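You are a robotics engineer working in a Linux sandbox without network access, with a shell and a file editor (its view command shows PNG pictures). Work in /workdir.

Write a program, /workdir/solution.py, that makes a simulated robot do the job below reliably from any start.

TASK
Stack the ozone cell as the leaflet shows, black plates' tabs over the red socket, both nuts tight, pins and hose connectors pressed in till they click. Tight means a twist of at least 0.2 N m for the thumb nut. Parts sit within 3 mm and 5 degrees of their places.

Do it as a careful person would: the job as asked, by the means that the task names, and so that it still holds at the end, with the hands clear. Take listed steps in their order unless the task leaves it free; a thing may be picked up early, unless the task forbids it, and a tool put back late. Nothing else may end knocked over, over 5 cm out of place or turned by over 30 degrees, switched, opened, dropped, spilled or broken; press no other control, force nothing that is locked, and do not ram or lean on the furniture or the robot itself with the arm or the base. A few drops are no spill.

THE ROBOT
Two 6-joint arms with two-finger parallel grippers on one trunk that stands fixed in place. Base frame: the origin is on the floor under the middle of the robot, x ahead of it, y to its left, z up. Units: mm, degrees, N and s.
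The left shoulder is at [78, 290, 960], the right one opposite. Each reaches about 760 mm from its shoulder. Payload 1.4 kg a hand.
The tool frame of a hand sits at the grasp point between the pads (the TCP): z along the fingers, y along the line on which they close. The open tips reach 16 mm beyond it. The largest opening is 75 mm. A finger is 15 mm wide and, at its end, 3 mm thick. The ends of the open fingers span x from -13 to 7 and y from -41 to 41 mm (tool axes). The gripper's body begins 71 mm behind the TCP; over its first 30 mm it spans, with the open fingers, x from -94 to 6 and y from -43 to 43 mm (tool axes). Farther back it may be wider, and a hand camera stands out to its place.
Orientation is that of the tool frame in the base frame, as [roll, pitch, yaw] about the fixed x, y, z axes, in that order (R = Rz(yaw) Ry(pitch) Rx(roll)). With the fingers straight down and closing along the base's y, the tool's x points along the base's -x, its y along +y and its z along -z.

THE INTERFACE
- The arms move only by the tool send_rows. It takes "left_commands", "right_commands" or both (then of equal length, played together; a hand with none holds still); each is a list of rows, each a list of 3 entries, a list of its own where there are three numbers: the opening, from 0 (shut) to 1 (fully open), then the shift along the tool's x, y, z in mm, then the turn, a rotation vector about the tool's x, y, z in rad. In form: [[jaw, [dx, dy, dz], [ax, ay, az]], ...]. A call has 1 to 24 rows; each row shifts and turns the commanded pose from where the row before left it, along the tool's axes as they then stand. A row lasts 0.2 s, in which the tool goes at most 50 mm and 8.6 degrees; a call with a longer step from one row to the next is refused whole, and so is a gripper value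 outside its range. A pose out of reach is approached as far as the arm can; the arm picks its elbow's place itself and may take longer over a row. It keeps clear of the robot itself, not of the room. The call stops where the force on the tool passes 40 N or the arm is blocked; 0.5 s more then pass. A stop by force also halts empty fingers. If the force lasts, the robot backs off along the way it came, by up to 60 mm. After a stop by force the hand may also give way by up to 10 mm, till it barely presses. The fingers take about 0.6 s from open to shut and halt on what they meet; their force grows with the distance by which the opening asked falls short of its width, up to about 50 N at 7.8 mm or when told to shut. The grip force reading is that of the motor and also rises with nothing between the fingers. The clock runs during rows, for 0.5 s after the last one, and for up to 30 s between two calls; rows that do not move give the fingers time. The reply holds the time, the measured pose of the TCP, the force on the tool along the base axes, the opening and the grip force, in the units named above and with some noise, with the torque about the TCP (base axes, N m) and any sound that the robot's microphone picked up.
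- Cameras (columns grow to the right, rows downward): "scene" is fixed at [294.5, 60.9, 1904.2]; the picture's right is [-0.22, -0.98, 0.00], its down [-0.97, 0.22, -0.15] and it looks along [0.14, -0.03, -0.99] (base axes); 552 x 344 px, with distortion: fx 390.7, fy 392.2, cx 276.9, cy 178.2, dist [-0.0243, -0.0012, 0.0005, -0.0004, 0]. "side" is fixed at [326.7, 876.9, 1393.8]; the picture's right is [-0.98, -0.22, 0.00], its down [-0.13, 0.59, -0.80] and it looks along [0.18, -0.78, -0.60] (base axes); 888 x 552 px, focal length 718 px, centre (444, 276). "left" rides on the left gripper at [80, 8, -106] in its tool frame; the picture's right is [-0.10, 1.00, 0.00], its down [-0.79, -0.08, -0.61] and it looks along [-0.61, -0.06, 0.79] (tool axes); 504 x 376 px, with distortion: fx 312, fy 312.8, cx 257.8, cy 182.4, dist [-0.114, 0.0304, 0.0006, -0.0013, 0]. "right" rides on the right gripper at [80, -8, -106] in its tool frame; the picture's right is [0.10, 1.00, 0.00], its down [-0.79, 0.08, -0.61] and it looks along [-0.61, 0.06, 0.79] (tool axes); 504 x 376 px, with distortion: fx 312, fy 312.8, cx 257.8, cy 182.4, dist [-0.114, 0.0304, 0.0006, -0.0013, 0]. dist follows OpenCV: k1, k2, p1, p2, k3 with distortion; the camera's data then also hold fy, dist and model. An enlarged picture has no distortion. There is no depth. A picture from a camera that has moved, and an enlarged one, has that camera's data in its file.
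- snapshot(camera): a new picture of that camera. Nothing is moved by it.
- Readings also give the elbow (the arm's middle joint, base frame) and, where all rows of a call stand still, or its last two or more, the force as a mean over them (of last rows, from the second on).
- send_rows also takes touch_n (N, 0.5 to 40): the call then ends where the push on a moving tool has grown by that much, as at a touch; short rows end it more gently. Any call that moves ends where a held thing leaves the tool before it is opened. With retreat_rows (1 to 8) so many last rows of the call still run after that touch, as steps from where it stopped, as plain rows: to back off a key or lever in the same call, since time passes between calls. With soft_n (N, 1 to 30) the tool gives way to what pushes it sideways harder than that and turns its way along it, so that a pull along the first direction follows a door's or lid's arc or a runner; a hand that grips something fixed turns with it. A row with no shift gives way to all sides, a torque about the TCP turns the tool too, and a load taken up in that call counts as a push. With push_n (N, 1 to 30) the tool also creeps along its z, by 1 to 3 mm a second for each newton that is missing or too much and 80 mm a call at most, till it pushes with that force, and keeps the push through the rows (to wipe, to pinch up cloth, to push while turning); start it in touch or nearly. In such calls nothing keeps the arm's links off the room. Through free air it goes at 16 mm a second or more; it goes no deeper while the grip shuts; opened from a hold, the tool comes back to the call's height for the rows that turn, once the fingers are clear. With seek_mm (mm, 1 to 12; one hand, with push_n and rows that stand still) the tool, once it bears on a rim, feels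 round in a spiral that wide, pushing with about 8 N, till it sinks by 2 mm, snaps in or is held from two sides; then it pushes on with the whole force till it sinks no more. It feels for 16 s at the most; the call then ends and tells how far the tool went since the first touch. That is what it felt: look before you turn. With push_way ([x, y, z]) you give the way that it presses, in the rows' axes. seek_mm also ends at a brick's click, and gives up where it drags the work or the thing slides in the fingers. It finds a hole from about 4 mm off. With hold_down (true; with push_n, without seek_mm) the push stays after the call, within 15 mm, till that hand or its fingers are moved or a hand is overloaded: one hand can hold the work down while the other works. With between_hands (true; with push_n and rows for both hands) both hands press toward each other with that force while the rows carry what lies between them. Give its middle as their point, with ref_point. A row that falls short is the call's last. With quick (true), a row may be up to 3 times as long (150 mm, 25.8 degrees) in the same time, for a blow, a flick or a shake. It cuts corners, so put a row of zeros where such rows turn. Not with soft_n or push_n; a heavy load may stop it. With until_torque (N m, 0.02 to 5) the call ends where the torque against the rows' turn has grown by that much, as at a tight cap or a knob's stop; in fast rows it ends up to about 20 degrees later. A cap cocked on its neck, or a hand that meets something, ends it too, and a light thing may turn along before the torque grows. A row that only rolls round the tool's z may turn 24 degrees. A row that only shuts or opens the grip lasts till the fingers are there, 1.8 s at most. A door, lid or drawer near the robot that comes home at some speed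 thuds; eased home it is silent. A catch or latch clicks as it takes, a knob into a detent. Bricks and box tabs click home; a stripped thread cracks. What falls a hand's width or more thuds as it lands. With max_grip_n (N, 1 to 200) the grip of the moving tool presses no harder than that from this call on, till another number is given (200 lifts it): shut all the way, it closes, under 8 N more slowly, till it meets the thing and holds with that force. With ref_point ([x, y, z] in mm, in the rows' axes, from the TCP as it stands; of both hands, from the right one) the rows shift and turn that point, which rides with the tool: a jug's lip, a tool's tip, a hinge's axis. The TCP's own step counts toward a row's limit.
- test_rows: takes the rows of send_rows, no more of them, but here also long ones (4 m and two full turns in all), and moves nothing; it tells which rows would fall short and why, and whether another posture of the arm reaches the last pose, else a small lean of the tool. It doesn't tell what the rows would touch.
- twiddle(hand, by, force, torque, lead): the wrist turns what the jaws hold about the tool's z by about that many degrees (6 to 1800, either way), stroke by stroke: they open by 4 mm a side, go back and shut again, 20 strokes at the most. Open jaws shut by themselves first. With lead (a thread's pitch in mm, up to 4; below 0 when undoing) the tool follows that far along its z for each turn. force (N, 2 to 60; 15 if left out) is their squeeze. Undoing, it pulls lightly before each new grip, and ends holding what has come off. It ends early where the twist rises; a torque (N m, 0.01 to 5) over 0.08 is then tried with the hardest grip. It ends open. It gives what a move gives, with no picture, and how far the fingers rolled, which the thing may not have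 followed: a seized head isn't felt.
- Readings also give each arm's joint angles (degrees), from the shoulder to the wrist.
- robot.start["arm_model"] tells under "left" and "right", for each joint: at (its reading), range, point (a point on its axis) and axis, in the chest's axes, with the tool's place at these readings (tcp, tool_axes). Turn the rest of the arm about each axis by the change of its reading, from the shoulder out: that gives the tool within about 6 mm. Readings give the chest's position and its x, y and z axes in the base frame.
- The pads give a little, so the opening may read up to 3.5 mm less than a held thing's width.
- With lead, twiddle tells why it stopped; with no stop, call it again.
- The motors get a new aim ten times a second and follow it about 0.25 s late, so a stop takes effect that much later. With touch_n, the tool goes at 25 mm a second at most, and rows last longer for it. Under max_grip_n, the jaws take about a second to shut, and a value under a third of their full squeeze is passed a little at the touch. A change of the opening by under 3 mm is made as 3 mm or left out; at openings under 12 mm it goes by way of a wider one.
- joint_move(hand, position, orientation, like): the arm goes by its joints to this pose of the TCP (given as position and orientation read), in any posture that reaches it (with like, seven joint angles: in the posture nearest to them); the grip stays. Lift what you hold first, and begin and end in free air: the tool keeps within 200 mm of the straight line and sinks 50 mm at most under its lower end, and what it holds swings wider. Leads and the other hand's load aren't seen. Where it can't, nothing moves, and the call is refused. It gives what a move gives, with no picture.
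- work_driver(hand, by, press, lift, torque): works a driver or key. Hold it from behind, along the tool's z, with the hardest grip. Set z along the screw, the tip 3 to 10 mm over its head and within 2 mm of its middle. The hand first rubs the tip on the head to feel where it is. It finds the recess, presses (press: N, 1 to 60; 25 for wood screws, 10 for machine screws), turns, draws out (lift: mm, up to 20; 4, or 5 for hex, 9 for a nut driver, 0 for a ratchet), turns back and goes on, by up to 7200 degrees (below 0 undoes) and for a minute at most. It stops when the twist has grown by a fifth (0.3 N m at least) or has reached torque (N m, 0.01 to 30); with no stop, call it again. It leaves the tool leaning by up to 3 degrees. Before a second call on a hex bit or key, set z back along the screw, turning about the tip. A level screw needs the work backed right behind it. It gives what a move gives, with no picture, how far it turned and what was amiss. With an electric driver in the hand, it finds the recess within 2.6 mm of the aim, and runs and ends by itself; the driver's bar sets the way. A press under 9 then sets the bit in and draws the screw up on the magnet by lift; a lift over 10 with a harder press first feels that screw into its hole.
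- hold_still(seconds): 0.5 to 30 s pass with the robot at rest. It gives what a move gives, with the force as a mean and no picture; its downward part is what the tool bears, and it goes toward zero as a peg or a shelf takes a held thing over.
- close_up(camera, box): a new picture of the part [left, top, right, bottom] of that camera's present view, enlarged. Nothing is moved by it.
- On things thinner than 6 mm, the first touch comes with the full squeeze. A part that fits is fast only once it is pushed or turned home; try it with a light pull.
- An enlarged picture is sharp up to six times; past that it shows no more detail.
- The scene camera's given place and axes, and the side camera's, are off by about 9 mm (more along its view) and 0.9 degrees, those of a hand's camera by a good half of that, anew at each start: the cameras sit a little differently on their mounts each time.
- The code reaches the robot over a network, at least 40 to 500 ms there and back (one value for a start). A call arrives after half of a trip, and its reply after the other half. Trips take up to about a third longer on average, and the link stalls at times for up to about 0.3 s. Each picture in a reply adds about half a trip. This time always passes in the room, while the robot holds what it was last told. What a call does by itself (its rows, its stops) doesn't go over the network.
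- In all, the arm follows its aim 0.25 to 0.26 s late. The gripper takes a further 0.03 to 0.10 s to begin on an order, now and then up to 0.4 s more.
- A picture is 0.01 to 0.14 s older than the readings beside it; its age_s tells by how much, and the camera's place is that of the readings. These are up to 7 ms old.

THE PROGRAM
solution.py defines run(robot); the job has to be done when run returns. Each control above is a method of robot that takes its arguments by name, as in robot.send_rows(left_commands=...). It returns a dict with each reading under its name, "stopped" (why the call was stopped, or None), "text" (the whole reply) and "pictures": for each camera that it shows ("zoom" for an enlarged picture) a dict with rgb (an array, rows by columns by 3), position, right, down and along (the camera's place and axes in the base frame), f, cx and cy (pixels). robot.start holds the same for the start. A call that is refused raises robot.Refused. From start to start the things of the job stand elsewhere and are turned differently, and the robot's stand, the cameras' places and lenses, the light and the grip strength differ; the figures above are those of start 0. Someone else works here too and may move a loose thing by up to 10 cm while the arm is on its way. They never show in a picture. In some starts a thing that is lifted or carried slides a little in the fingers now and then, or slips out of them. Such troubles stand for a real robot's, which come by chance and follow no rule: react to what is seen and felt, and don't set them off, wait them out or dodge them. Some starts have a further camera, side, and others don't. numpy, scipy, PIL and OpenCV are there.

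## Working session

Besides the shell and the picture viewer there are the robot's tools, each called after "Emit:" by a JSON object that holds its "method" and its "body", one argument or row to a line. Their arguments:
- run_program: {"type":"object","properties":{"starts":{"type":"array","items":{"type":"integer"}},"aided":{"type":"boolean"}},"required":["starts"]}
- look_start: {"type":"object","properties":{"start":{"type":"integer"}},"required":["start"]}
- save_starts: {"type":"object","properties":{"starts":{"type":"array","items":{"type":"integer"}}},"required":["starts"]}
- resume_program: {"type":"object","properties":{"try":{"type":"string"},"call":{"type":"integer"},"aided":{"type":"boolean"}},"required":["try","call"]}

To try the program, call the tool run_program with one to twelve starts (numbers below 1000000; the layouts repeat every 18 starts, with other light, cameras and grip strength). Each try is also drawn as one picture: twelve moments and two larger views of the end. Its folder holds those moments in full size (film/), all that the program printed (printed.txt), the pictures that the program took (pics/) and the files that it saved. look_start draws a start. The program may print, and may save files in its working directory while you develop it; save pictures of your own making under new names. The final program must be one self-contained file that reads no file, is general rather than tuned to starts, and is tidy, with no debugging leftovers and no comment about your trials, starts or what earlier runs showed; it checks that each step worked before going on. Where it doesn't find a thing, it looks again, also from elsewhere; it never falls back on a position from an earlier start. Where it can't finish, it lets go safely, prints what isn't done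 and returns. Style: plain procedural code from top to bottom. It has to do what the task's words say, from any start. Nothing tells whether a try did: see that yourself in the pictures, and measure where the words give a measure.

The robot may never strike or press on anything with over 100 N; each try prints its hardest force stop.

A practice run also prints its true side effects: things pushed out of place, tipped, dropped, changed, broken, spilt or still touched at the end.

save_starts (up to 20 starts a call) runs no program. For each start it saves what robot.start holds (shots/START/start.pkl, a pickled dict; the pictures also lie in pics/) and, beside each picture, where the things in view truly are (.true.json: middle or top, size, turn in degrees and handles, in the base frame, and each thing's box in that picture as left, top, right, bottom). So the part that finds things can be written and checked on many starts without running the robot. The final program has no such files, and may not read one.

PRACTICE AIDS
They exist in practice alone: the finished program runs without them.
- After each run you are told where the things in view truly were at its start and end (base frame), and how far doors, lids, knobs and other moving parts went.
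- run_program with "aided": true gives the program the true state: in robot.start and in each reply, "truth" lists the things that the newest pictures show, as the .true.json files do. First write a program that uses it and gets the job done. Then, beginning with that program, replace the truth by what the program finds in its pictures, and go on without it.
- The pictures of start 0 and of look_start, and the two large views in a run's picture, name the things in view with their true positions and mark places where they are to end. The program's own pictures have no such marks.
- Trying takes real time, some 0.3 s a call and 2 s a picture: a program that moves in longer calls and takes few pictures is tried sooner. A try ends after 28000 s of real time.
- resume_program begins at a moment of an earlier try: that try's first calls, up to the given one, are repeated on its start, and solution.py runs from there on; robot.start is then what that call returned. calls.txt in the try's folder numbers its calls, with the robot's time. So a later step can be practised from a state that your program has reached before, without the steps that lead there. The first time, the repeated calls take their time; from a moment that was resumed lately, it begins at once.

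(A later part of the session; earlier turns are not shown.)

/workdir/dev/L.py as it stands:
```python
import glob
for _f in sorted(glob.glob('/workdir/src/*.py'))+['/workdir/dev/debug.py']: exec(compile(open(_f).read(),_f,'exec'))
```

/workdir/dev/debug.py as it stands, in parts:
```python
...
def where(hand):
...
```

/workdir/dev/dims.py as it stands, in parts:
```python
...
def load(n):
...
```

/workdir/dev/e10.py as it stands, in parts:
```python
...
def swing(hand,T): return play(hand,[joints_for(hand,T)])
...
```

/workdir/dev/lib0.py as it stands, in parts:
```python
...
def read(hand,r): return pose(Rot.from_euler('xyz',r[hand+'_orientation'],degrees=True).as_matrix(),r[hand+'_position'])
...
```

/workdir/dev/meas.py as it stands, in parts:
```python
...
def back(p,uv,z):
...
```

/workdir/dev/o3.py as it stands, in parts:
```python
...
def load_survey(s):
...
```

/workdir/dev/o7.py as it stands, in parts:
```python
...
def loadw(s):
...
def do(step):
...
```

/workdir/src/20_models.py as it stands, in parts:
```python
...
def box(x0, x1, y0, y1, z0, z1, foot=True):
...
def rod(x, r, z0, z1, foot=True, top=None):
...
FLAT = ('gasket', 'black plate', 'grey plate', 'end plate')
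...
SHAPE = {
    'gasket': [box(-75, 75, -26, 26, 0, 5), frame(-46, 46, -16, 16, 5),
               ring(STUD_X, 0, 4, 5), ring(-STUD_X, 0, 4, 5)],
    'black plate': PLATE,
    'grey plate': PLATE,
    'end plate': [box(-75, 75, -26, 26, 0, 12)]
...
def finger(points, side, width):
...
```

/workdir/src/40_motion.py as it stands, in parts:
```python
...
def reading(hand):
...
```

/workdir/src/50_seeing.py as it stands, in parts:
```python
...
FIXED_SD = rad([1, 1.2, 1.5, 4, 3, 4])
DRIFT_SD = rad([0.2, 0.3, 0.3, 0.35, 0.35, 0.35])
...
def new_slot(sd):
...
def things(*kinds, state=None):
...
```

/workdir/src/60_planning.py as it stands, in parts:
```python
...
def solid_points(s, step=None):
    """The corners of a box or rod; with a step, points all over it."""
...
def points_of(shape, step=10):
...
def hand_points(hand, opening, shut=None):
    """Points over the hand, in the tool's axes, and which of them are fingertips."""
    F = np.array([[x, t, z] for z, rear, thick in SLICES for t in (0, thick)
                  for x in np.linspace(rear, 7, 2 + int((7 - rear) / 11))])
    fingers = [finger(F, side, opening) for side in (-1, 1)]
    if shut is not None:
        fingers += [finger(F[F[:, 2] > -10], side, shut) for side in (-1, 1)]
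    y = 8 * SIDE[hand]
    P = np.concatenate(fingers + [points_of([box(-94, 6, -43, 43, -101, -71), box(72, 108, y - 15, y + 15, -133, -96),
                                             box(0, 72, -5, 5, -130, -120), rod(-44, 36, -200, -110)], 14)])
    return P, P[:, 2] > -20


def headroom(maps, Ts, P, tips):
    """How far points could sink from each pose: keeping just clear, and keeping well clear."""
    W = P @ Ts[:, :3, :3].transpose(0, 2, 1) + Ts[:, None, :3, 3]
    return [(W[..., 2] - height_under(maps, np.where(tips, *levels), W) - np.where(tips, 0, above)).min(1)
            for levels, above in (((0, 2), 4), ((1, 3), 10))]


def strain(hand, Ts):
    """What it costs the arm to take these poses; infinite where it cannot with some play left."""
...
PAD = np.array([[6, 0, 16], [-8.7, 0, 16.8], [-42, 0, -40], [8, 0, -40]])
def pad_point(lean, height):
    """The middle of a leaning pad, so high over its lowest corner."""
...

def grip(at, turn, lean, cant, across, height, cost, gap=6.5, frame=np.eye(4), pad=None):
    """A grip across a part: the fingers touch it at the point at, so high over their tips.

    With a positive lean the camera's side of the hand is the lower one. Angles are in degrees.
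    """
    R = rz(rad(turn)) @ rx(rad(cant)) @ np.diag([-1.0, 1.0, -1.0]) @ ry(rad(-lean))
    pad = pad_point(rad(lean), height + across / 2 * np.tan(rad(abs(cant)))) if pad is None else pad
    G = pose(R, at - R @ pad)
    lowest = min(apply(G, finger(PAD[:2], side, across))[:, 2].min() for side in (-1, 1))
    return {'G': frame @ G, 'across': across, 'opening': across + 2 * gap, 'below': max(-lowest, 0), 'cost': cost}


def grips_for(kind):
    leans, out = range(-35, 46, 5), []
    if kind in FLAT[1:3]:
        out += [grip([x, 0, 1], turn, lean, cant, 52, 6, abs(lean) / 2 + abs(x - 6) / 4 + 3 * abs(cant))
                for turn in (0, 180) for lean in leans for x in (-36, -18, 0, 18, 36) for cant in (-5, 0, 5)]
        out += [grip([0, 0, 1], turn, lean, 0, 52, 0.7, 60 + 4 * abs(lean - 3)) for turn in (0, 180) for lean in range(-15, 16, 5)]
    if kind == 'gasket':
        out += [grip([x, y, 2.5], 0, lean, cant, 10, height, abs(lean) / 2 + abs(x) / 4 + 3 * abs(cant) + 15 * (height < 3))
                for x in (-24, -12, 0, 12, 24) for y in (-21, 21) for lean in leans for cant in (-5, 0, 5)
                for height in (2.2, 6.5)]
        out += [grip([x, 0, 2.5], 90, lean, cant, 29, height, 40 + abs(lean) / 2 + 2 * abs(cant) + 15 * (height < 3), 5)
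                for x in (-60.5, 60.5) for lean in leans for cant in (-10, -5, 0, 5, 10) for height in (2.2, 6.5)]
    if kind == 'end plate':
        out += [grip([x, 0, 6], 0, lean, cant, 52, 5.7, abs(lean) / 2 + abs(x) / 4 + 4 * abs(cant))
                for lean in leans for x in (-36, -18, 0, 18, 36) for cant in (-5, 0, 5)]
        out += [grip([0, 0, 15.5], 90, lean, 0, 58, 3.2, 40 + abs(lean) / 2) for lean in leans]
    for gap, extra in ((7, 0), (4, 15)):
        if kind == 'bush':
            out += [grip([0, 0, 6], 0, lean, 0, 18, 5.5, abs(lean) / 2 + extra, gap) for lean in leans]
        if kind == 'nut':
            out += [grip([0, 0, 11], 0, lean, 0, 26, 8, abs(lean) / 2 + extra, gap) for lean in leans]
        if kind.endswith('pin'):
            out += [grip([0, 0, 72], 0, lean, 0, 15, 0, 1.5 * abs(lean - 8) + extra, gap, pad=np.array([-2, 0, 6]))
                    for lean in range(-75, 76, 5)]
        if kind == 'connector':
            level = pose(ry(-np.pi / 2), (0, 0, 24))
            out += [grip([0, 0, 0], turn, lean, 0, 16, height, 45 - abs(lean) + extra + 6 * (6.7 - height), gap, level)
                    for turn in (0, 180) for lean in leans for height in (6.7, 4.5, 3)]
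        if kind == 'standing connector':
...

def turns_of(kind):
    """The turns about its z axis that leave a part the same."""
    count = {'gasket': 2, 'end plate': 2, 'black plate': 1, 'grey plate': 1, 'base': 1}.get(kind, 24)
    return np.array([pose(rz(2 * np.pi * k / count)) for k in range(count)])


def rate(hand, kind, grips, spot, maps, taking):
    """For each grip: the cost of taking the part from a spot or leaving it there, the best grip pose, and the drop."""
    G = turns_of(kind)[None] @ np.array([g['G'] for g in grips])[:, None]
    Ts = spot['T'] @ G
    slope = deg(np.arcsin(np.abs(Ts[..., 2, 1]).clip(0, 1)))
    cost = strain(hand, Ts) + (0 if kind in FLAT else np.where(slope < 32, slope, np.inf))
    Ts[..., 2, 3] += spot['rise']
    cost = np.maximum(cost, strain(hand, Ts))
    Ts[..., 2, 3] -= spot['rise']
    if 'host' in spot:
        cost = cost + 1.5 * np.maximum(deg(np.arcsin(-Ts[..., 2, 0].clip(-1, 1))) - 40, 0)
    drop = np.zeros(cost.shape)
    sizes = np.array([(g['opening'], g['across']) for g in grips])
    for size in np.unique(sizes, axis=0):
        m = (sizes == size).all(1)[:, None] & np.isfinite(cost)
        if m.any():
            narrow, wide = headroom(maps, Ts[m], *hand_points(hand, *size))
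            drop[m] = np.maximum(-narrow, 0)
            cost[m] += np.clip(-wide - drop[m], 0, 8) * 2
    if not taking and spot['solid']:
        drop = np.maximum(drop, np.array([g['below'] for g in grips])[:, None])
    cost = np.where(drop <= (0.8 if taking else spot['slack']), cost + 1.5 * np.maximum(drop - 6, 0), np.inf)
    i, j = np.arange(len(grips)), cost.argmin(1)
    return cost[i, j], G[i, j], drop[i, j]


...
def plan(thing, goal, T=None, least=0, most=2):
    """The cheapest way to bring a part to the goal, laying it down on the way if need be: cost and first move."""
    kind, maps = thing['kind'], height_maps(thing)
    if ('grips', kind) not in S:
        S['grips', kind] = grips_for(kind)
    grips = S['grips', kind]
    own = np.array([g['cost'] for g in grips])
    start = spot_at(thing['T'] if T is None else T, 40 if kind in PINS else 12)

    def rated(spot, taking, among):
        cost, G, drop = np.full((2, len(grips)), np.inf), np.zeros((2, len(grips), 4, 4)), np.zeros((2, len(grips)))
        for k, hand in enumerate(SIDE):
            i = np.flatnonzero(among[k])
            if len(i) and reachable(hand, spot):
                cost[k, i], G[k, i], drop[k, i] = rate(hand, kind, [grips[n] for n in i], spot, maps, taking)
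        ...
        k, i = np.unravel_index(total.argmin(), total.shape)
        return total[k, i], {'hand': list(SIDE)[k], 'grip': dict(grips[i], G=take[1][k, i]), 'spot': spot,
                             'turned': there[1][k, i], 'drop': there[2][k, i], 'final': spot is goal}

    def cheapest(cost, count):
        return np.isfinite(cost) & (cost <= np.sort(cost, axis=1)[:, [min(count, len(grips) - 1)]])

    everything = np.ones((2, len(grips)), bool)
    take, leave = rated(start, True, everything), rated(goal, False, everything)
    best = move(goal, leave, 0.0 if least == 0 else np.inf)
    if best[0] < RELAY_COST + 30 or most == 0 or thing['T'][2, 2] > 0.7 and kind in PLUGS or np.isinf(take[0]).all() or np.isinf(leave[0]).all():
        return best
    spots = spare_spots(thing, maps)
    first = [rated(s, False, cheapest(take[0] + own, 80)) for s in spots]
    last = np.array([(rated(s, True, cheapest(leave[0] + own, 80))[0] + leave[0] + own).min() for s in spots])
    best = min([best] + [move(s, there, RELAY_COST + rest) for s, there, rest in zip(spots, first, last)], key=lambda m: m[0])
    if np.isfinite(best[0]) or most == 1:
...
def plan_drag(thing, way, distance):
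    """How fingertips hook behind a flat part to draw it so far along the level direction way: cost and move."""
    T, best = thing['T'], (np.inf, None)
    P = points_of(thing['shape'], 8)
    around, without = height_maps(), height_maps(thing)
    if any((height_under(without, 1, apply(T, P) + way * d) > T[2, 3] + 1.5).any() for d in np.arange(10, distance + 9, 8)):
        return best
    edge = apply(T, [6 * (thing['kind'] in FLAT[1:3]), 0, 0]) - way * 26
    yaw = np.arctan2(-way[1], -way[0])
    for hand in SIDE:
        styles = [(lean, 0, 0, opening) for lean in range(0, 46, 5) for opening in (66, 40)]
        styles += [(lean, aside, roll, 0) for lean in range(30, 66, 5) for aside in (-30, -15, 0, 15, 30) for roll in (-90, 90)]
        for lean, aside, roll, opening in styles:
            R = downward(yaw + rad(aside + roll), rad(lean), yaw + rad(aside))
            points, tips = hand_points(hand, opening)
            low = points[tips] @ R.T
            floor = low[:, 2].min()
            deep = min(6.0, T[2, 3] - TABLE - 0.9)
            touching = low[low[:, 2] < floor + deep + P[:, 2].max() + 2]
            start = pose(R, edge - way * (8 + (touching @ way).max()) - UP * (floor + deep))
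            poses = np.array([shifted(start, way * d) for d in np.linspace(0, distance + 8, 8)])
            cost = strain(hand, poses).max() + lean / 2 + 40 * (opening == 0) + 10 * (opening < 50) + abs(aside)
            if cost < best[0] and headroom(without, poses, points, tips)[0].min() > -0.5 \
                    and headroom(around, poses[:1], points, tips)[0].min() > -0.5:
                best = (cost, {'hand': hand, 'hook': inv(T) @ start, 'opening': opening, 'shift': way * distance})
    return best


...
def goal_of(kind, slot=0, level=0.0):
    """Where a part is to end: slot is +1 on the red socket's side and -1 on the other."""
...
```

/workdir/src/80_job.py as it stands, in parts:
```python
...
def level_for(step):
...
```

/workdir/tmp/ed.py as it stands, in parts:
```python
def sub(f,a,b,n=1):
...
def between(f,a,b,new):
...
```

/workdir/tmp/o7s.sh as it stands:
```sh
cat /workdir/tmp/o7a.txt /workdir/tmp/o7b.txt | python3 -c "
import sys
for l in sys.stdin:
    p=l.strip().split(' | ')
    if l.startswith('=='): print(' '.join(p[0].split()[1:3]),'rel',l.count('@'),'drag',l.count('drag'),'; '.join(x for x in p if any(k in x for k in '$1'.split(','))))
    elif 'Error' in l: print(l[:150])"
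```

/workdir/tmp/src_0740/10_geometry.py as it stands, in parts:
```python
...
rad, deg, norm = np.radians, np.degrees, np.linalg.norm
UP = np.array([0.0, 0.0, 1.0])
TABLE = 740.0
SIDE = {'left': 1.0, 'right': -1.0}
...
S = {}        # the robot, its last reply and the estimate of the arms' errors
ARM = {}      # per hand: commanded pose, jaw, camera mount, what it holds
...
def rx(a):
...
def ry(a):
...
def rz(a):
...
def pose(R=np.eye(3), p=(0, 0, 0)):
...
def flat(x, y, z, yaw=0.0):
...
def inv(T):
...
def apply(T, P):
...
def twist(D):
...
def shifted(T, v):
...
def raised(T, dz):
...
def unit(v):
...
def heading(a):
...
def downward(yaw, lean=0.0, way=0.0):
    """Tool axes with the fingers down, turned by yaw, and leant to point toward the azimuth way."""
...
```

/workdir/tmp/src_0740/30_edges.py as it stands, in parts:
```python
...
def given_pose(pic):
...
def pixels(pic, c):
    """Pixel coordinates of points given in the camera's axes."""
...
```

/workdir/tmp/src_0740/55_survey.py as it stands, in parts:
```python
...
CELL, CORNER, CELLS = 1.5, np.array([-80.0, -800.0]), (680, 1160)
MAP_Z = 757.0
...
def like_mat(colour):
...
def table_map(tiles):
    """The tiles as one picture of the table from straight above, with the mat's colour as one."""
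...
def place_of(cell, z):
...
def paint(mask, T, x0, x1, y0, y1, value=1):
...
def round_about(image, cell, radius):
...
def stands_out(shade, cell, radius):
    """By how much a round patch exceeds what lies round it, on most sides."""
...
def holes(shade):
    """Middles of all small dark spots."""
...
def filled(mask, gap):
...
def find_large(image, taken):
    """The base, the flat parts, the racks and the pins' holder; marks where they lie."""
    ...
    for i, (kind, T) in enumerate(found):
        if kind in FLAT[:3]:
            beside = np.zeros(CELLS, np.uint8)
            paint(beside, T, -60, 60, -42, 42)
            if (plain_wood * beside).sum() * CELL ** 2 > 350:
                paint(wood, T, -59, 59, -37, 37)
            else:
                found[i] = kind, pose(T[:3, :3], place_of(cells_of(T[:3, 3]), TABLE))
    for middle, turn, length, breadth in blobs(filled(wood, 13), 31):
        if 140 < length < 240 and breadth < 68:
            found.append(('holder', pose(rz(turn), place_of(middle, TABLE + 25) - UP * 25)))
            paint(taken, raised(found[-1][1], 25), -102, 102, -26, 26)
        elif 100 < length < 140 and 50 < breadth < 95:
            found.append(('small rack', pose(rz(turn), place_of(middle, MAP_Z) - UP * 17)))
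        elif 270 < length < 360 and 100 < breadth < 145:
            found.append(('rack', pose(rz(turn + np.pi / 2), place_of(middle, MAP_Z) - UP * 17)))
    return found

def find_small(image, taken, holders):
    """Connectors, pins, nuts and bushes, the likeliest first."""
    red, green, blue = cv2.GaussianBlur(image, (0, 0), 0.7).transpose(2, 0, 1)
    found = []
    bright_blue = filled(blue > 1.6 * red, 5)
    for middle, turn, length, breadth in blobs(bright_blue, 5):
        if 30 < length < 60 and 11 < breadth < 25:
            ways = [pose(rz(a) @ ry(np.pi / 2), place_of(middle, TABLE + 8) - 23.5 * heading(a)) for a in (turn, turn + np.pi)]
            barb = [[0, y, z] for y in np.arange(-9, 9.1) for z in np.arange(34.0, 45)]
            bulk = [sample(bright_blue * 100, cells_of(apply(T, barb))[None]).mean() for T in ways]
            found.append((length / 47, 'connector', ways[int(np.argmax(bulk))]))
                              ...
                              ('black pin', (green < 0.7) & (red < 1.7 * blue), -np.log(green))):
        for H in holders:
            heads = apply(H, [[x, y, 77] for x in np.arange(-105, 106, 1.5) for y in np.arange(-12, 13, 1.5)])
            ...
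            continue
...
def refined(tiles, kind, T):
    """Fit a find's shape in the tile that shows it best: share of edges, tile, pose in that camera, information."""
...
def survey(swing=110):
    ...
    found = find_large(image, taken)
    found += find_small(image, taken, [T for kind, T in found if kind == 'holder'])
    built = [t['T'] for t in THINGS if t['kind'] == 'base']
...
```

View /workdir/tmp/m.png

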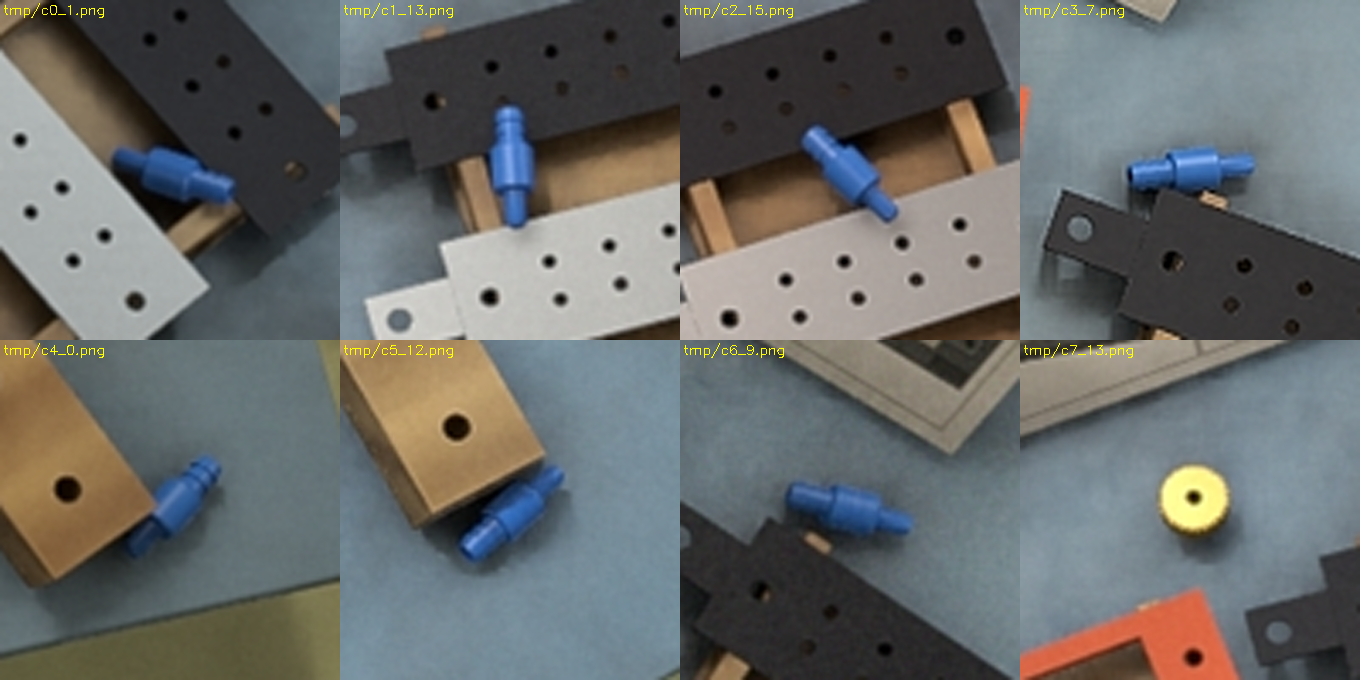

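```bash
cd /workdir
cat > dev/v3.py <<'E'
exec(open('/workdir/dev/o7.py').read().split("if __name__=='__main__':\n  for s in SS:\n    loadw")[0])
np.set_printoptions(precision=2)
_b=blobs
def blobs(m,n):
    r=_b(m,n)
    if n==31: print([(int(a[2]),int(a[3])) for a in r]); cv2.imwrite('tmp/wood%d.png'%s,m[600:190:-1,980:140:-1]*255)
    return r
for s in (5,17):
    tiles=load_survey(s); image=table_map(tiles); taken=np.zeros(CELLS,np.uint8); F=find_large(image,taken)
red,green,blue=cv2.GaussianBlur(image,(0,0),.7).transpose(2,0,1)
for cell in holes(np.log(image.mean(2))):
    p=place_of(cell,750)
    if min(norm(p[:2]-c) for c in ((392,89),(300,94)))<25:
        rim,clear=round_about(image,cell,6.2),like_mat(round_about(image,cell,19)).mean(); colour,hole=np.median(rim,axis=0),image[cell[1],cell[0]].mean()
        print(p,clear,np.log(rim/colour).std(0),colour,hole,stands_out(np.log(red/blue/green),cell,9),refined(tiles,'bush',flat(*place_of(cell,TABLE+10)[:2],TABLE))[0])
E
python3 dev/v3.py; cat > dev/v4.py <<'E'
exec(open('/workdir/dev/o7.py').read().split("if __name__=='__main__':\n  for s in SS:\n    loadw")[0])
np.set_printoptions(precision=1)
loadw(12)
for k in range(5): do(k)
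t=things('black plate',state='loose')[0]; R=min(things('rack'),key=lambda r:norm((r['T']-t['T'])[:3,3])); print(twist(inv(R['T'])@t['T'])*[1,1,1,57,57,57], R['T'][:3,3])
way=R['T'][:3,1]*np.sign(R['T'][:3,1]@(np.array([60,0,0])-t['T'][:3,3]))
for d in (42,83,125,166): print(d,plan_drag(t,way,d)[0],plan(t,goal_of('black plate',0,level_for(5)),shifted(t['T'],way*d),most=1)[0])
for lean in range(0,66,10):
    for roll in (0,45,90):
        print(lean,roll,max([r for r in range(400,800,4) if np.isfinite(strain('right',pose(downward(rad(roll),rad(lean),0),(60+r,-300,752))))]+[0]),end=' | ')
E
python3 dev/v4.py
```

```text
[(123, 86), (122, 91), (118, 76), (330, 131), (209, 52), (331, 181)]
[(41, 37), (121, 78), (202, 54), (324, 124), (325, 127)]
[282.33  96.38 750.  ] 1.0 [0.03 0.03 0.03] [0.55 0.48 0.43] 0.04071895 0.7347450852394104 0.8648648648648649
[371.26  88.84 750.  ] 1.0 [0.02 0.02 0.01] [0.66 0.57 0.52] 0.03373081 0.7347661852836609 0.8421052631578947
[   0.1 -124.8   17.     0.     0.     0.2] [ 526.2 -191.1  740. ]
42 inf inf
83 inf inf
125 inf inf
166 inf 46.563659307783155
0 0 480 | 0 45 492 | 0 90 524 | 10 0 524 | 10 45 536 | 10 90 564 | 20 0 564 | 20 45 576 | 20 90 604 | 30 0 608 | 30 45 616 | 30 90 644 | 40 0 648 | 40 45 656 | 40 90 676 | 50 0 680 | 50 45 688 | 50 90 704 | 60 0 708 | 60 45 712 | 60 90 724 | 
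```

```bash
cd /workdir; cat > dev/v5.py <<'E'
exec(open('/workdir/dev/L.py').read())
import glob
out=[]
for s in range(18):
    st=pickle.load(open(f'shots/{s}/start.pkl','rb'))
    if 'side' not in st['pictures']: continue
    p=st['pictures']['side']; S['reply']=st
    T=reading('left'); back=inv(given_pose(p)); c=pixels(p,apply(back@T,[50,0,-90])).astype(int)
    if not(70<c[0]<818 and 70<c[1]<480): continue
    im=cv2.resize(p['rgb'][:,:,::-1],None,fx=3,fy=3,interpolation=cv2.INTER_CUBIC)
    C=pose((inv(T)@given_pose(st['pictures']['left']))[:3,:3],[80,8,-106])
    P=apply(C,solid_points(box(-15,15,-15,15,-30,0))); 
    for Q,col in((P,(0,255,0)),(solid_points(box(72,108,-7,23,-133,-96)),(0,0,255))):
        cv2.polylines(im,[cv2.convexHull(((pixels(p,apply(back@T,Q))+.5)*3).astype(np.int32))],True,col)
    cv2.imwrite('tmp/k%d.png'%len(out),cv2.copyMakeBorder(im,90,90,90,90,0)[(c[1]-65)*3:(c[1]+95)*3,(c[0]-50)*3:(c[0]+110)*3]); out.append(s)
    if len(out)==3: break
print(out)
E
python3 dev/v5.py; python3 tmp/mont.py tmp/m.png 3 1 tmp/k0.png tmp/k1.png tmp/k2.png
```

```text
[0, 1, 2]
```

View /workdir/tmp/m.png

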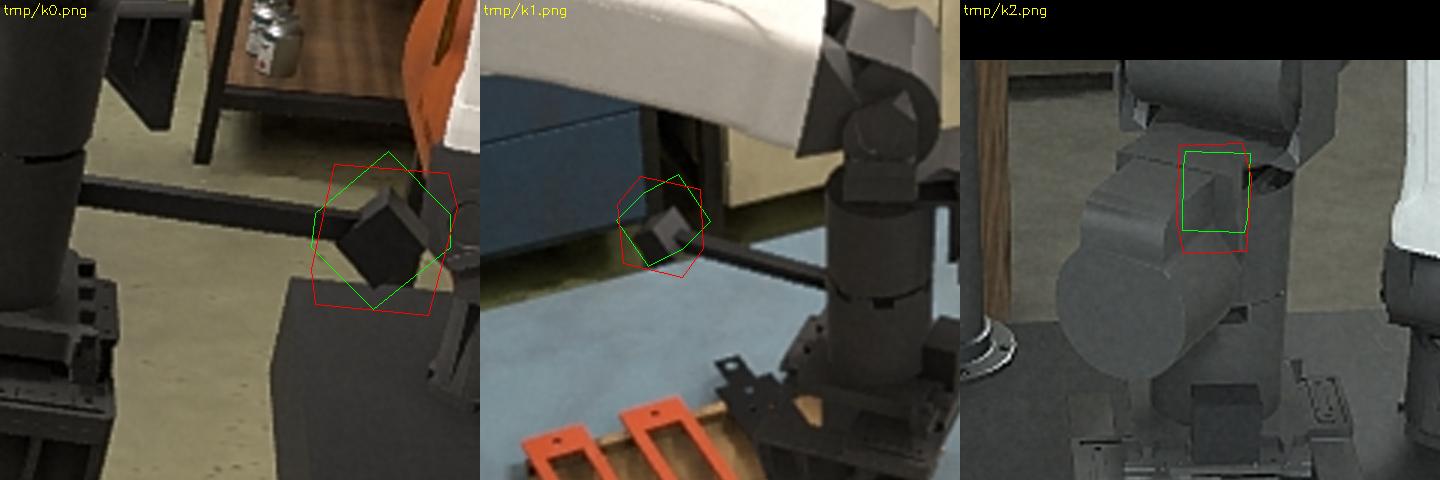

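```bash
cd /workdir; python3 - <<'P'
import sys; sys.path.insert(0,'tmp')
from ed import *
f='src/60_planning.py'
between(f,"    y = 8 * SIDE[hand]\n","def headroom(",'''    camera = apply(pose(ry(-0.657), (80, 8 * SIDE[hand], -106)), points_of([box(-11, 11, -12, 12, -22, 0)], 14))
    body = points_of([box(-94, 6, -43, 43, -101, -71), box(0, 78, -6, 6, -121, -110), rod(-44, 36, -200, -110)], 14)
    P = np.concatenate(fingers + [camera, body])
    return P, P[:, 2] > -20


''')
between(f,"def grip(at,","def turns_of(",'''def grip(at, turn, lean, cant, across, height, cost, gap=6.5, frame=np.eye(4), pad=None):
    """A grip across a part: the fingers touch it at the point at, so high over their tips.

    With a positive lean the camera's side of the hand is the lower one. Angles are in degrees.
    """
    R = rz(rad(turn)) @ rx(rad(cant)) @ np.diag([-1.0, 1.0, -1.0]) @ ry(rad(-lean))
    pad = pad_point(rad(lean), height + across / 2 * np.tan(rad(abs(cant)))) if pad is None else pad
    G = pose(R, at - R @ pad)
    lowest = min(apply(G, finger(PAD[:2], side, across))[:, 2].min() for side in (-1, 1))
    return {'G': frame @ G, 'across': across, 'opening': across + 2 * gap, 'below': max(-lowest, 0), 'cost': cost, 'rough': False}


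LEANS = range(-35, 56, 5)
LEVEL = pose(ry(-np.pi / 2))


def lean_cost(lean):
    return abs(lean) / 2 + 3 * max(lean - 40, 0)


def good_grips(kind):
    """Grips that hold a part well enough to fit it."""
    out = []
    if kind in FLAT[1:3]:
        out += [grip([x, 0, 1], turn, lean, cant, 52, 6, lean_cost(lean) + abs(x - 6) / 4 + 3 * abs(cant))
                for turn in (0, 180) for lean in LEANS for x in (-36, -18, 0, 18, 36) for cant in (-5, 0, 5)]
        out += [grip([0, 0, 1], turn, lean, 0, 52, 0.7, 60 + 4 * abs(lean - 3)) for turn in (0, 180) for lean in range(-15, 16, 5)]
    if kind == 'gasket':
        out += [grip([x, y, 2.5], 0, lean, cant, 10, height, lean_cost(lean) + abs(x) / 4 + 3 * abs(cant) + 15 * (height < 3))
                for x in (-24, -12, 0, 12, 24) for y in (-21, 21) for lean in LEANS for cant in (-5, 0, 5)
                for height in (2.2, 6.5)]
    if kind == 'end plate':
        out += [grip([x, 0, 6], 0, lean, cant, 52, 5.7, lean_cost(lean) + abs(x) / 4 + 4 * abs(cant))
                for lean in LEANS for x in (-36, -18, 0, 18, 36) for cant in (-5, 0, 5)]
        out += [grip([0, 0, 15.5], 90, lean, 0, 58, 3.2, 40 + lean_cost(lean)) for lean in LEANS]
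    for gap, extra in ((7, 0), (4, 15)):
        if kind == 'bush':
            out += [grip([0, 0, 6], 0, lean, 0, 18, 5.5, lean_cost(lean) + extra, gap) for lean in LEANS]
        if kind == 'nut':
            out += [grip([0, 0, 11], 0, lean, 0, 26, 8, lean_cost(lean) + extra, gap) for lean in LEANS]
        if kind.endswith('pin'):
            out += [grip([0, 0, 72], 0, lean, 0, 15, 0, 1.5 * abs(lean - 8) + extra, gap, pad=np.array([-2, 0, 6]))
                    for lean in range(-75, 76, 5)]
        if kind == 'connector':
            out += [grip([-24, 0, 0], turn, lean, 0, 16, height, abs(45 - abs(lean)) + extra + 6 * (6.7 - height), gap, pose(p=(0, 0, 48)) @ LEVEL)
                    for turn in (0, 180) for lean in LEANS for height in (6.7, 4.5, 3)]
        if kind == 'standing connector':
            out += [grip([0, 0, 42], 0, lean, 0, 12.8, 6.5, 1.5 * abs(lean - 3) + extra, gap) for lean in LEANS]
    return out


def rough_grips(kind):
    """Grips that only do to take a part out of an awkward place and lay it down elsewhere."""
    out = []
    if kind == 'gasket':
        out += [grip([x, y, 2.5], 90, lean, cant, 29, height, 20 + lean_cost(lean) + 2 * abs(cant) + 15 * (height < 3) + 2 * abs(y), 5)
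                for x in (-60.5, 60.5) for y in (-7, 0, 7) for lean in LEANS for cant in (-10, -5, 0, 5, 10) for height in (2.2, 6.5)]
        out += [grip([x, y, 2.5], 0, lean, cant, 10, 3.5, 90 + lean_cost(lean) + abs(x) / 4 + abs(cant), 5)
                for x in (-20, 0, 20) for y in (-21, 21) for lean in range(-30, 31, 15) for cant in (-45, -35, -25, 25, 35, 45)]
    if kind in ('nut', 'bush'):
        at, across = (11, 26) if kind == 'nut' else (6, 18)
        out += [grip([0, 0, at], 0, lean, cant, across, height, 30 + lean_cost(lean) + abs(cant) - 5 * height, 5.5)
                for lean in LEANS[8:] for cant in (-16, -8, 0, 8, 16) for height in (1.5, 4)]
    if kind == 'connector':
        out += [grip([23.75, y, 0], 90, lean, cant, 47.5, height, 30 + lean_cost(lean) + 3 * (abs(cant) + abs(y)) + 4 * (6 - height), 6, LEVEL)
                for lean in LEANS for cant in (-6, 0, 6) for y in (-3, 0, 3) for height in (6, 3.5)]
        out += [grip([x, 0, 0], turn, lean, 0, across, height, 40 + lean_cost(lean) + 4 * (6 - height), gap, LEVEL)
                for x, across in ((6, 8), (42, 10.5)) for turn in (0, 180) for lean in LEANS[::2] for height in (6, 3) for gap in (3.5, 6)]
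    return [dict(g, rough=True) for g in out]


def grips_for(kind):
    if ('grips', kind) not in S:
        S['grips', kind] = good_grips(kind) + rough_grips(kind)
    return S['grips', kind]


''')
sub(f,"grip([-24, 0, 0], turn, lean, 0, 16, height, abs(45 - abs(lean)) + extra + 6 * (6.7 - height), gap, pose(p=(0, 0, 48)) @ LEVEL)","grip([24, 0, 0], turn, lean, 0, 16, height, abs(45 - abs(lean)) + extra + 6 * (6.7 - height), gap, LEVEL)")
sub(f,'''    if ('grips', kind) not in S:
        S['grips', kind] = grips_for(kind)
    grips = S['grips', kind]
''','''    grips = grips_for(kind)
''')
sub(f,"take, leave = rated(start, True, everything), rated(goal, False, everything)","take, leave = rated(start, True, everything), rated(goal, False, everything & [not g['rough'] for g in grips])")
sub(f,"    cost = np.where(drop <= (0.8 if taking else spot['slack']), cost + 1.5 * np.maximum(drop - 6, 0), np.inf)",
"""    if taking:
        cost = np.where(drop <= (0.8 if kind in FLAT else 2.5), cost + 30 * np.maximum(drop - 0.8, 0), np.inf)
    else:
        cost = np.where(drop <= spot['slack'], cost + 1.5 * np.maximum(drop - 6, 0), np.inf)""")
sub(f,"for lean in range(0, 46, 5) for opening","for lean in range(0, 51, 5) for opening")
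f='src/55_survey.py'
between(f,"    for middle, turn, length, breadth in blobs(filled(wood, 13), 31):","def find_small(",'''    wood = filled(wood, 13)
    for middle, turn, length, breadth in blobs(wood, 100):
        if 270 < length < 360 and breadth < 150:
            found.append(('rack', pose(rz(turn + np.pi / 2), place_of(middle, MAP_Z) - UP * 17)))
            paint(wood, raised(found[-1][1], 17), -68, 68, -170, 170, 0)
    for middle, turn, length, breadth in blobs(wood, 31):
        if 140 < length < 240 and breadth < 68:
            found.append(('holder', pose(rz(turn), place_of(middle, TABLE + 25) - UP * 25)))
            paint(taken, raised(found[-1][1], 25), -102, 102, -26, 26)
        elif 100 < length < 140 and 50 < breadth < 95:
            found.append(('small rack', pose(rz(turn), place_of(middle, MAP_Z) - UP * 17)))
    return found


def floor_under(cell, large, rise):
    """Height of what a point rests on that shows in this cell and lies so high over its support."""
    tops = [TABLE]
    for kind, T in large:
        for _, low, high, _ in (s for s in SHAPE[kind] if s[0] == 'box'):
            p = apply(inv(T), place_of(cell, T[2, 3] + high[2] + rise))[:2]
            if (p > low[:2] + 1).all() and (p < high[:2] - 1).all():
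                tops.append(T[2, 3] + high[2])
    return max(tops)


def laid(kind, cell, way, large):
    """The pose of a lying pin or connector whose middle shows in this cell, as it rests on what is under it."""
    rods = [s for s in SHAPE[kind] if s[0] == 'rod']
    half = rods[-1][5] / 2
    along = np.arange(1, 2 * half, 2.0)
    radii = [max(s[3] for s in rods if s[4] <= d <= s[5]) for d in along]
    lowest = np.array([r + floor_under(cell + (d - half) * way[1::-1] / CELL, large, r) for d, r in zip(along, radii)])
    slopes = np.tan(rad(np.arange(-30, 31)))
    heights = (lowest - np.outer(slopes, along - half)).max(1)
    axis = unit(way + UP * slopes[heights.argmin()])
    return pose(rz(np.arctan2(way[1], way[0])) @ ry(np.arccos(axis[2])), place_of(cell, heights.min()) - half * axis)


''')
sub(f,"def find_small(image, taken, holders):","def find_small(image, taken, large):")
sub(f,"ways = [pose(rz(a) @ ry(np.pi / 2), place_of(middle, TABLE + 8) - 23.5 * heading(a)) for a in (turn, turn + np.pi)]","ways = [laid('connector', middle, heading(a), large) for a in (turn, turn + np.pi)]")
sub(f,"        for H in holders:","        for H in (T for k, T in large if k == 'holder'):")
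sub(f,"find_small(image, taken, [T for kind, T in found if kind == 'holder'])","find_small(image, taken, found + [(t['kind'], t['T']) for t in things('rack', 'small rack')])")
P
cat >> dev/v3.py <<'E'
for h in SIDE: ARM[h]={'slot':new_slot(np.r_[FIXED_SD,DRIFT_SD,6,6,6]),'held':None}
print([(k,T[:3,3]) for k,T in find_small(image,taken,F) if k in('bush','nut')], [(k,T[:2,3]) for k,T in F], [taken[c[1],c[0]] for c in holes(np.log(image.mean(2))) if norm(place_of(c,750)[:2]-(371,89))<5])
E
python3 dev/v3.py | tail -1
```

```text
[('nut', array([305.64,  20.57, 740.  ])), ('bush', array([371.26,  88.84, 740.  ])), ('bush', array([282.33,  96.38, 740.  ])), ('nut', array([505.27, 193.19, 740.  ])), ('bush', array([362.21,  87.34, 740.  ]))] [('end plate', array([598.17, 130.74])), ('base', array([478.2 ,  39.03])), ('gasket', array([644.5, -44. ])), ('grey plate', array([ 533.5, -245. ])), ('gasket', array([ 454., -230.])), ('gasket', array([ 373. , -216.5])), ('gasket', array([434.5, 304. ])), ('gasket', array([352. , 293.5])), ('black plate', array([ 616., -260.])), ('black plate', array([515.5, 314.5])), ('grey plate', array([598. , 323.5])), ('rack', array([ 494.56, -237.18])), ('rack', array([475.01, 308.45])), ('small rack', array([644.5, -44. ])), ('holder', array([ 469.91, -394.47]))] [np.uint8(0)]
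```

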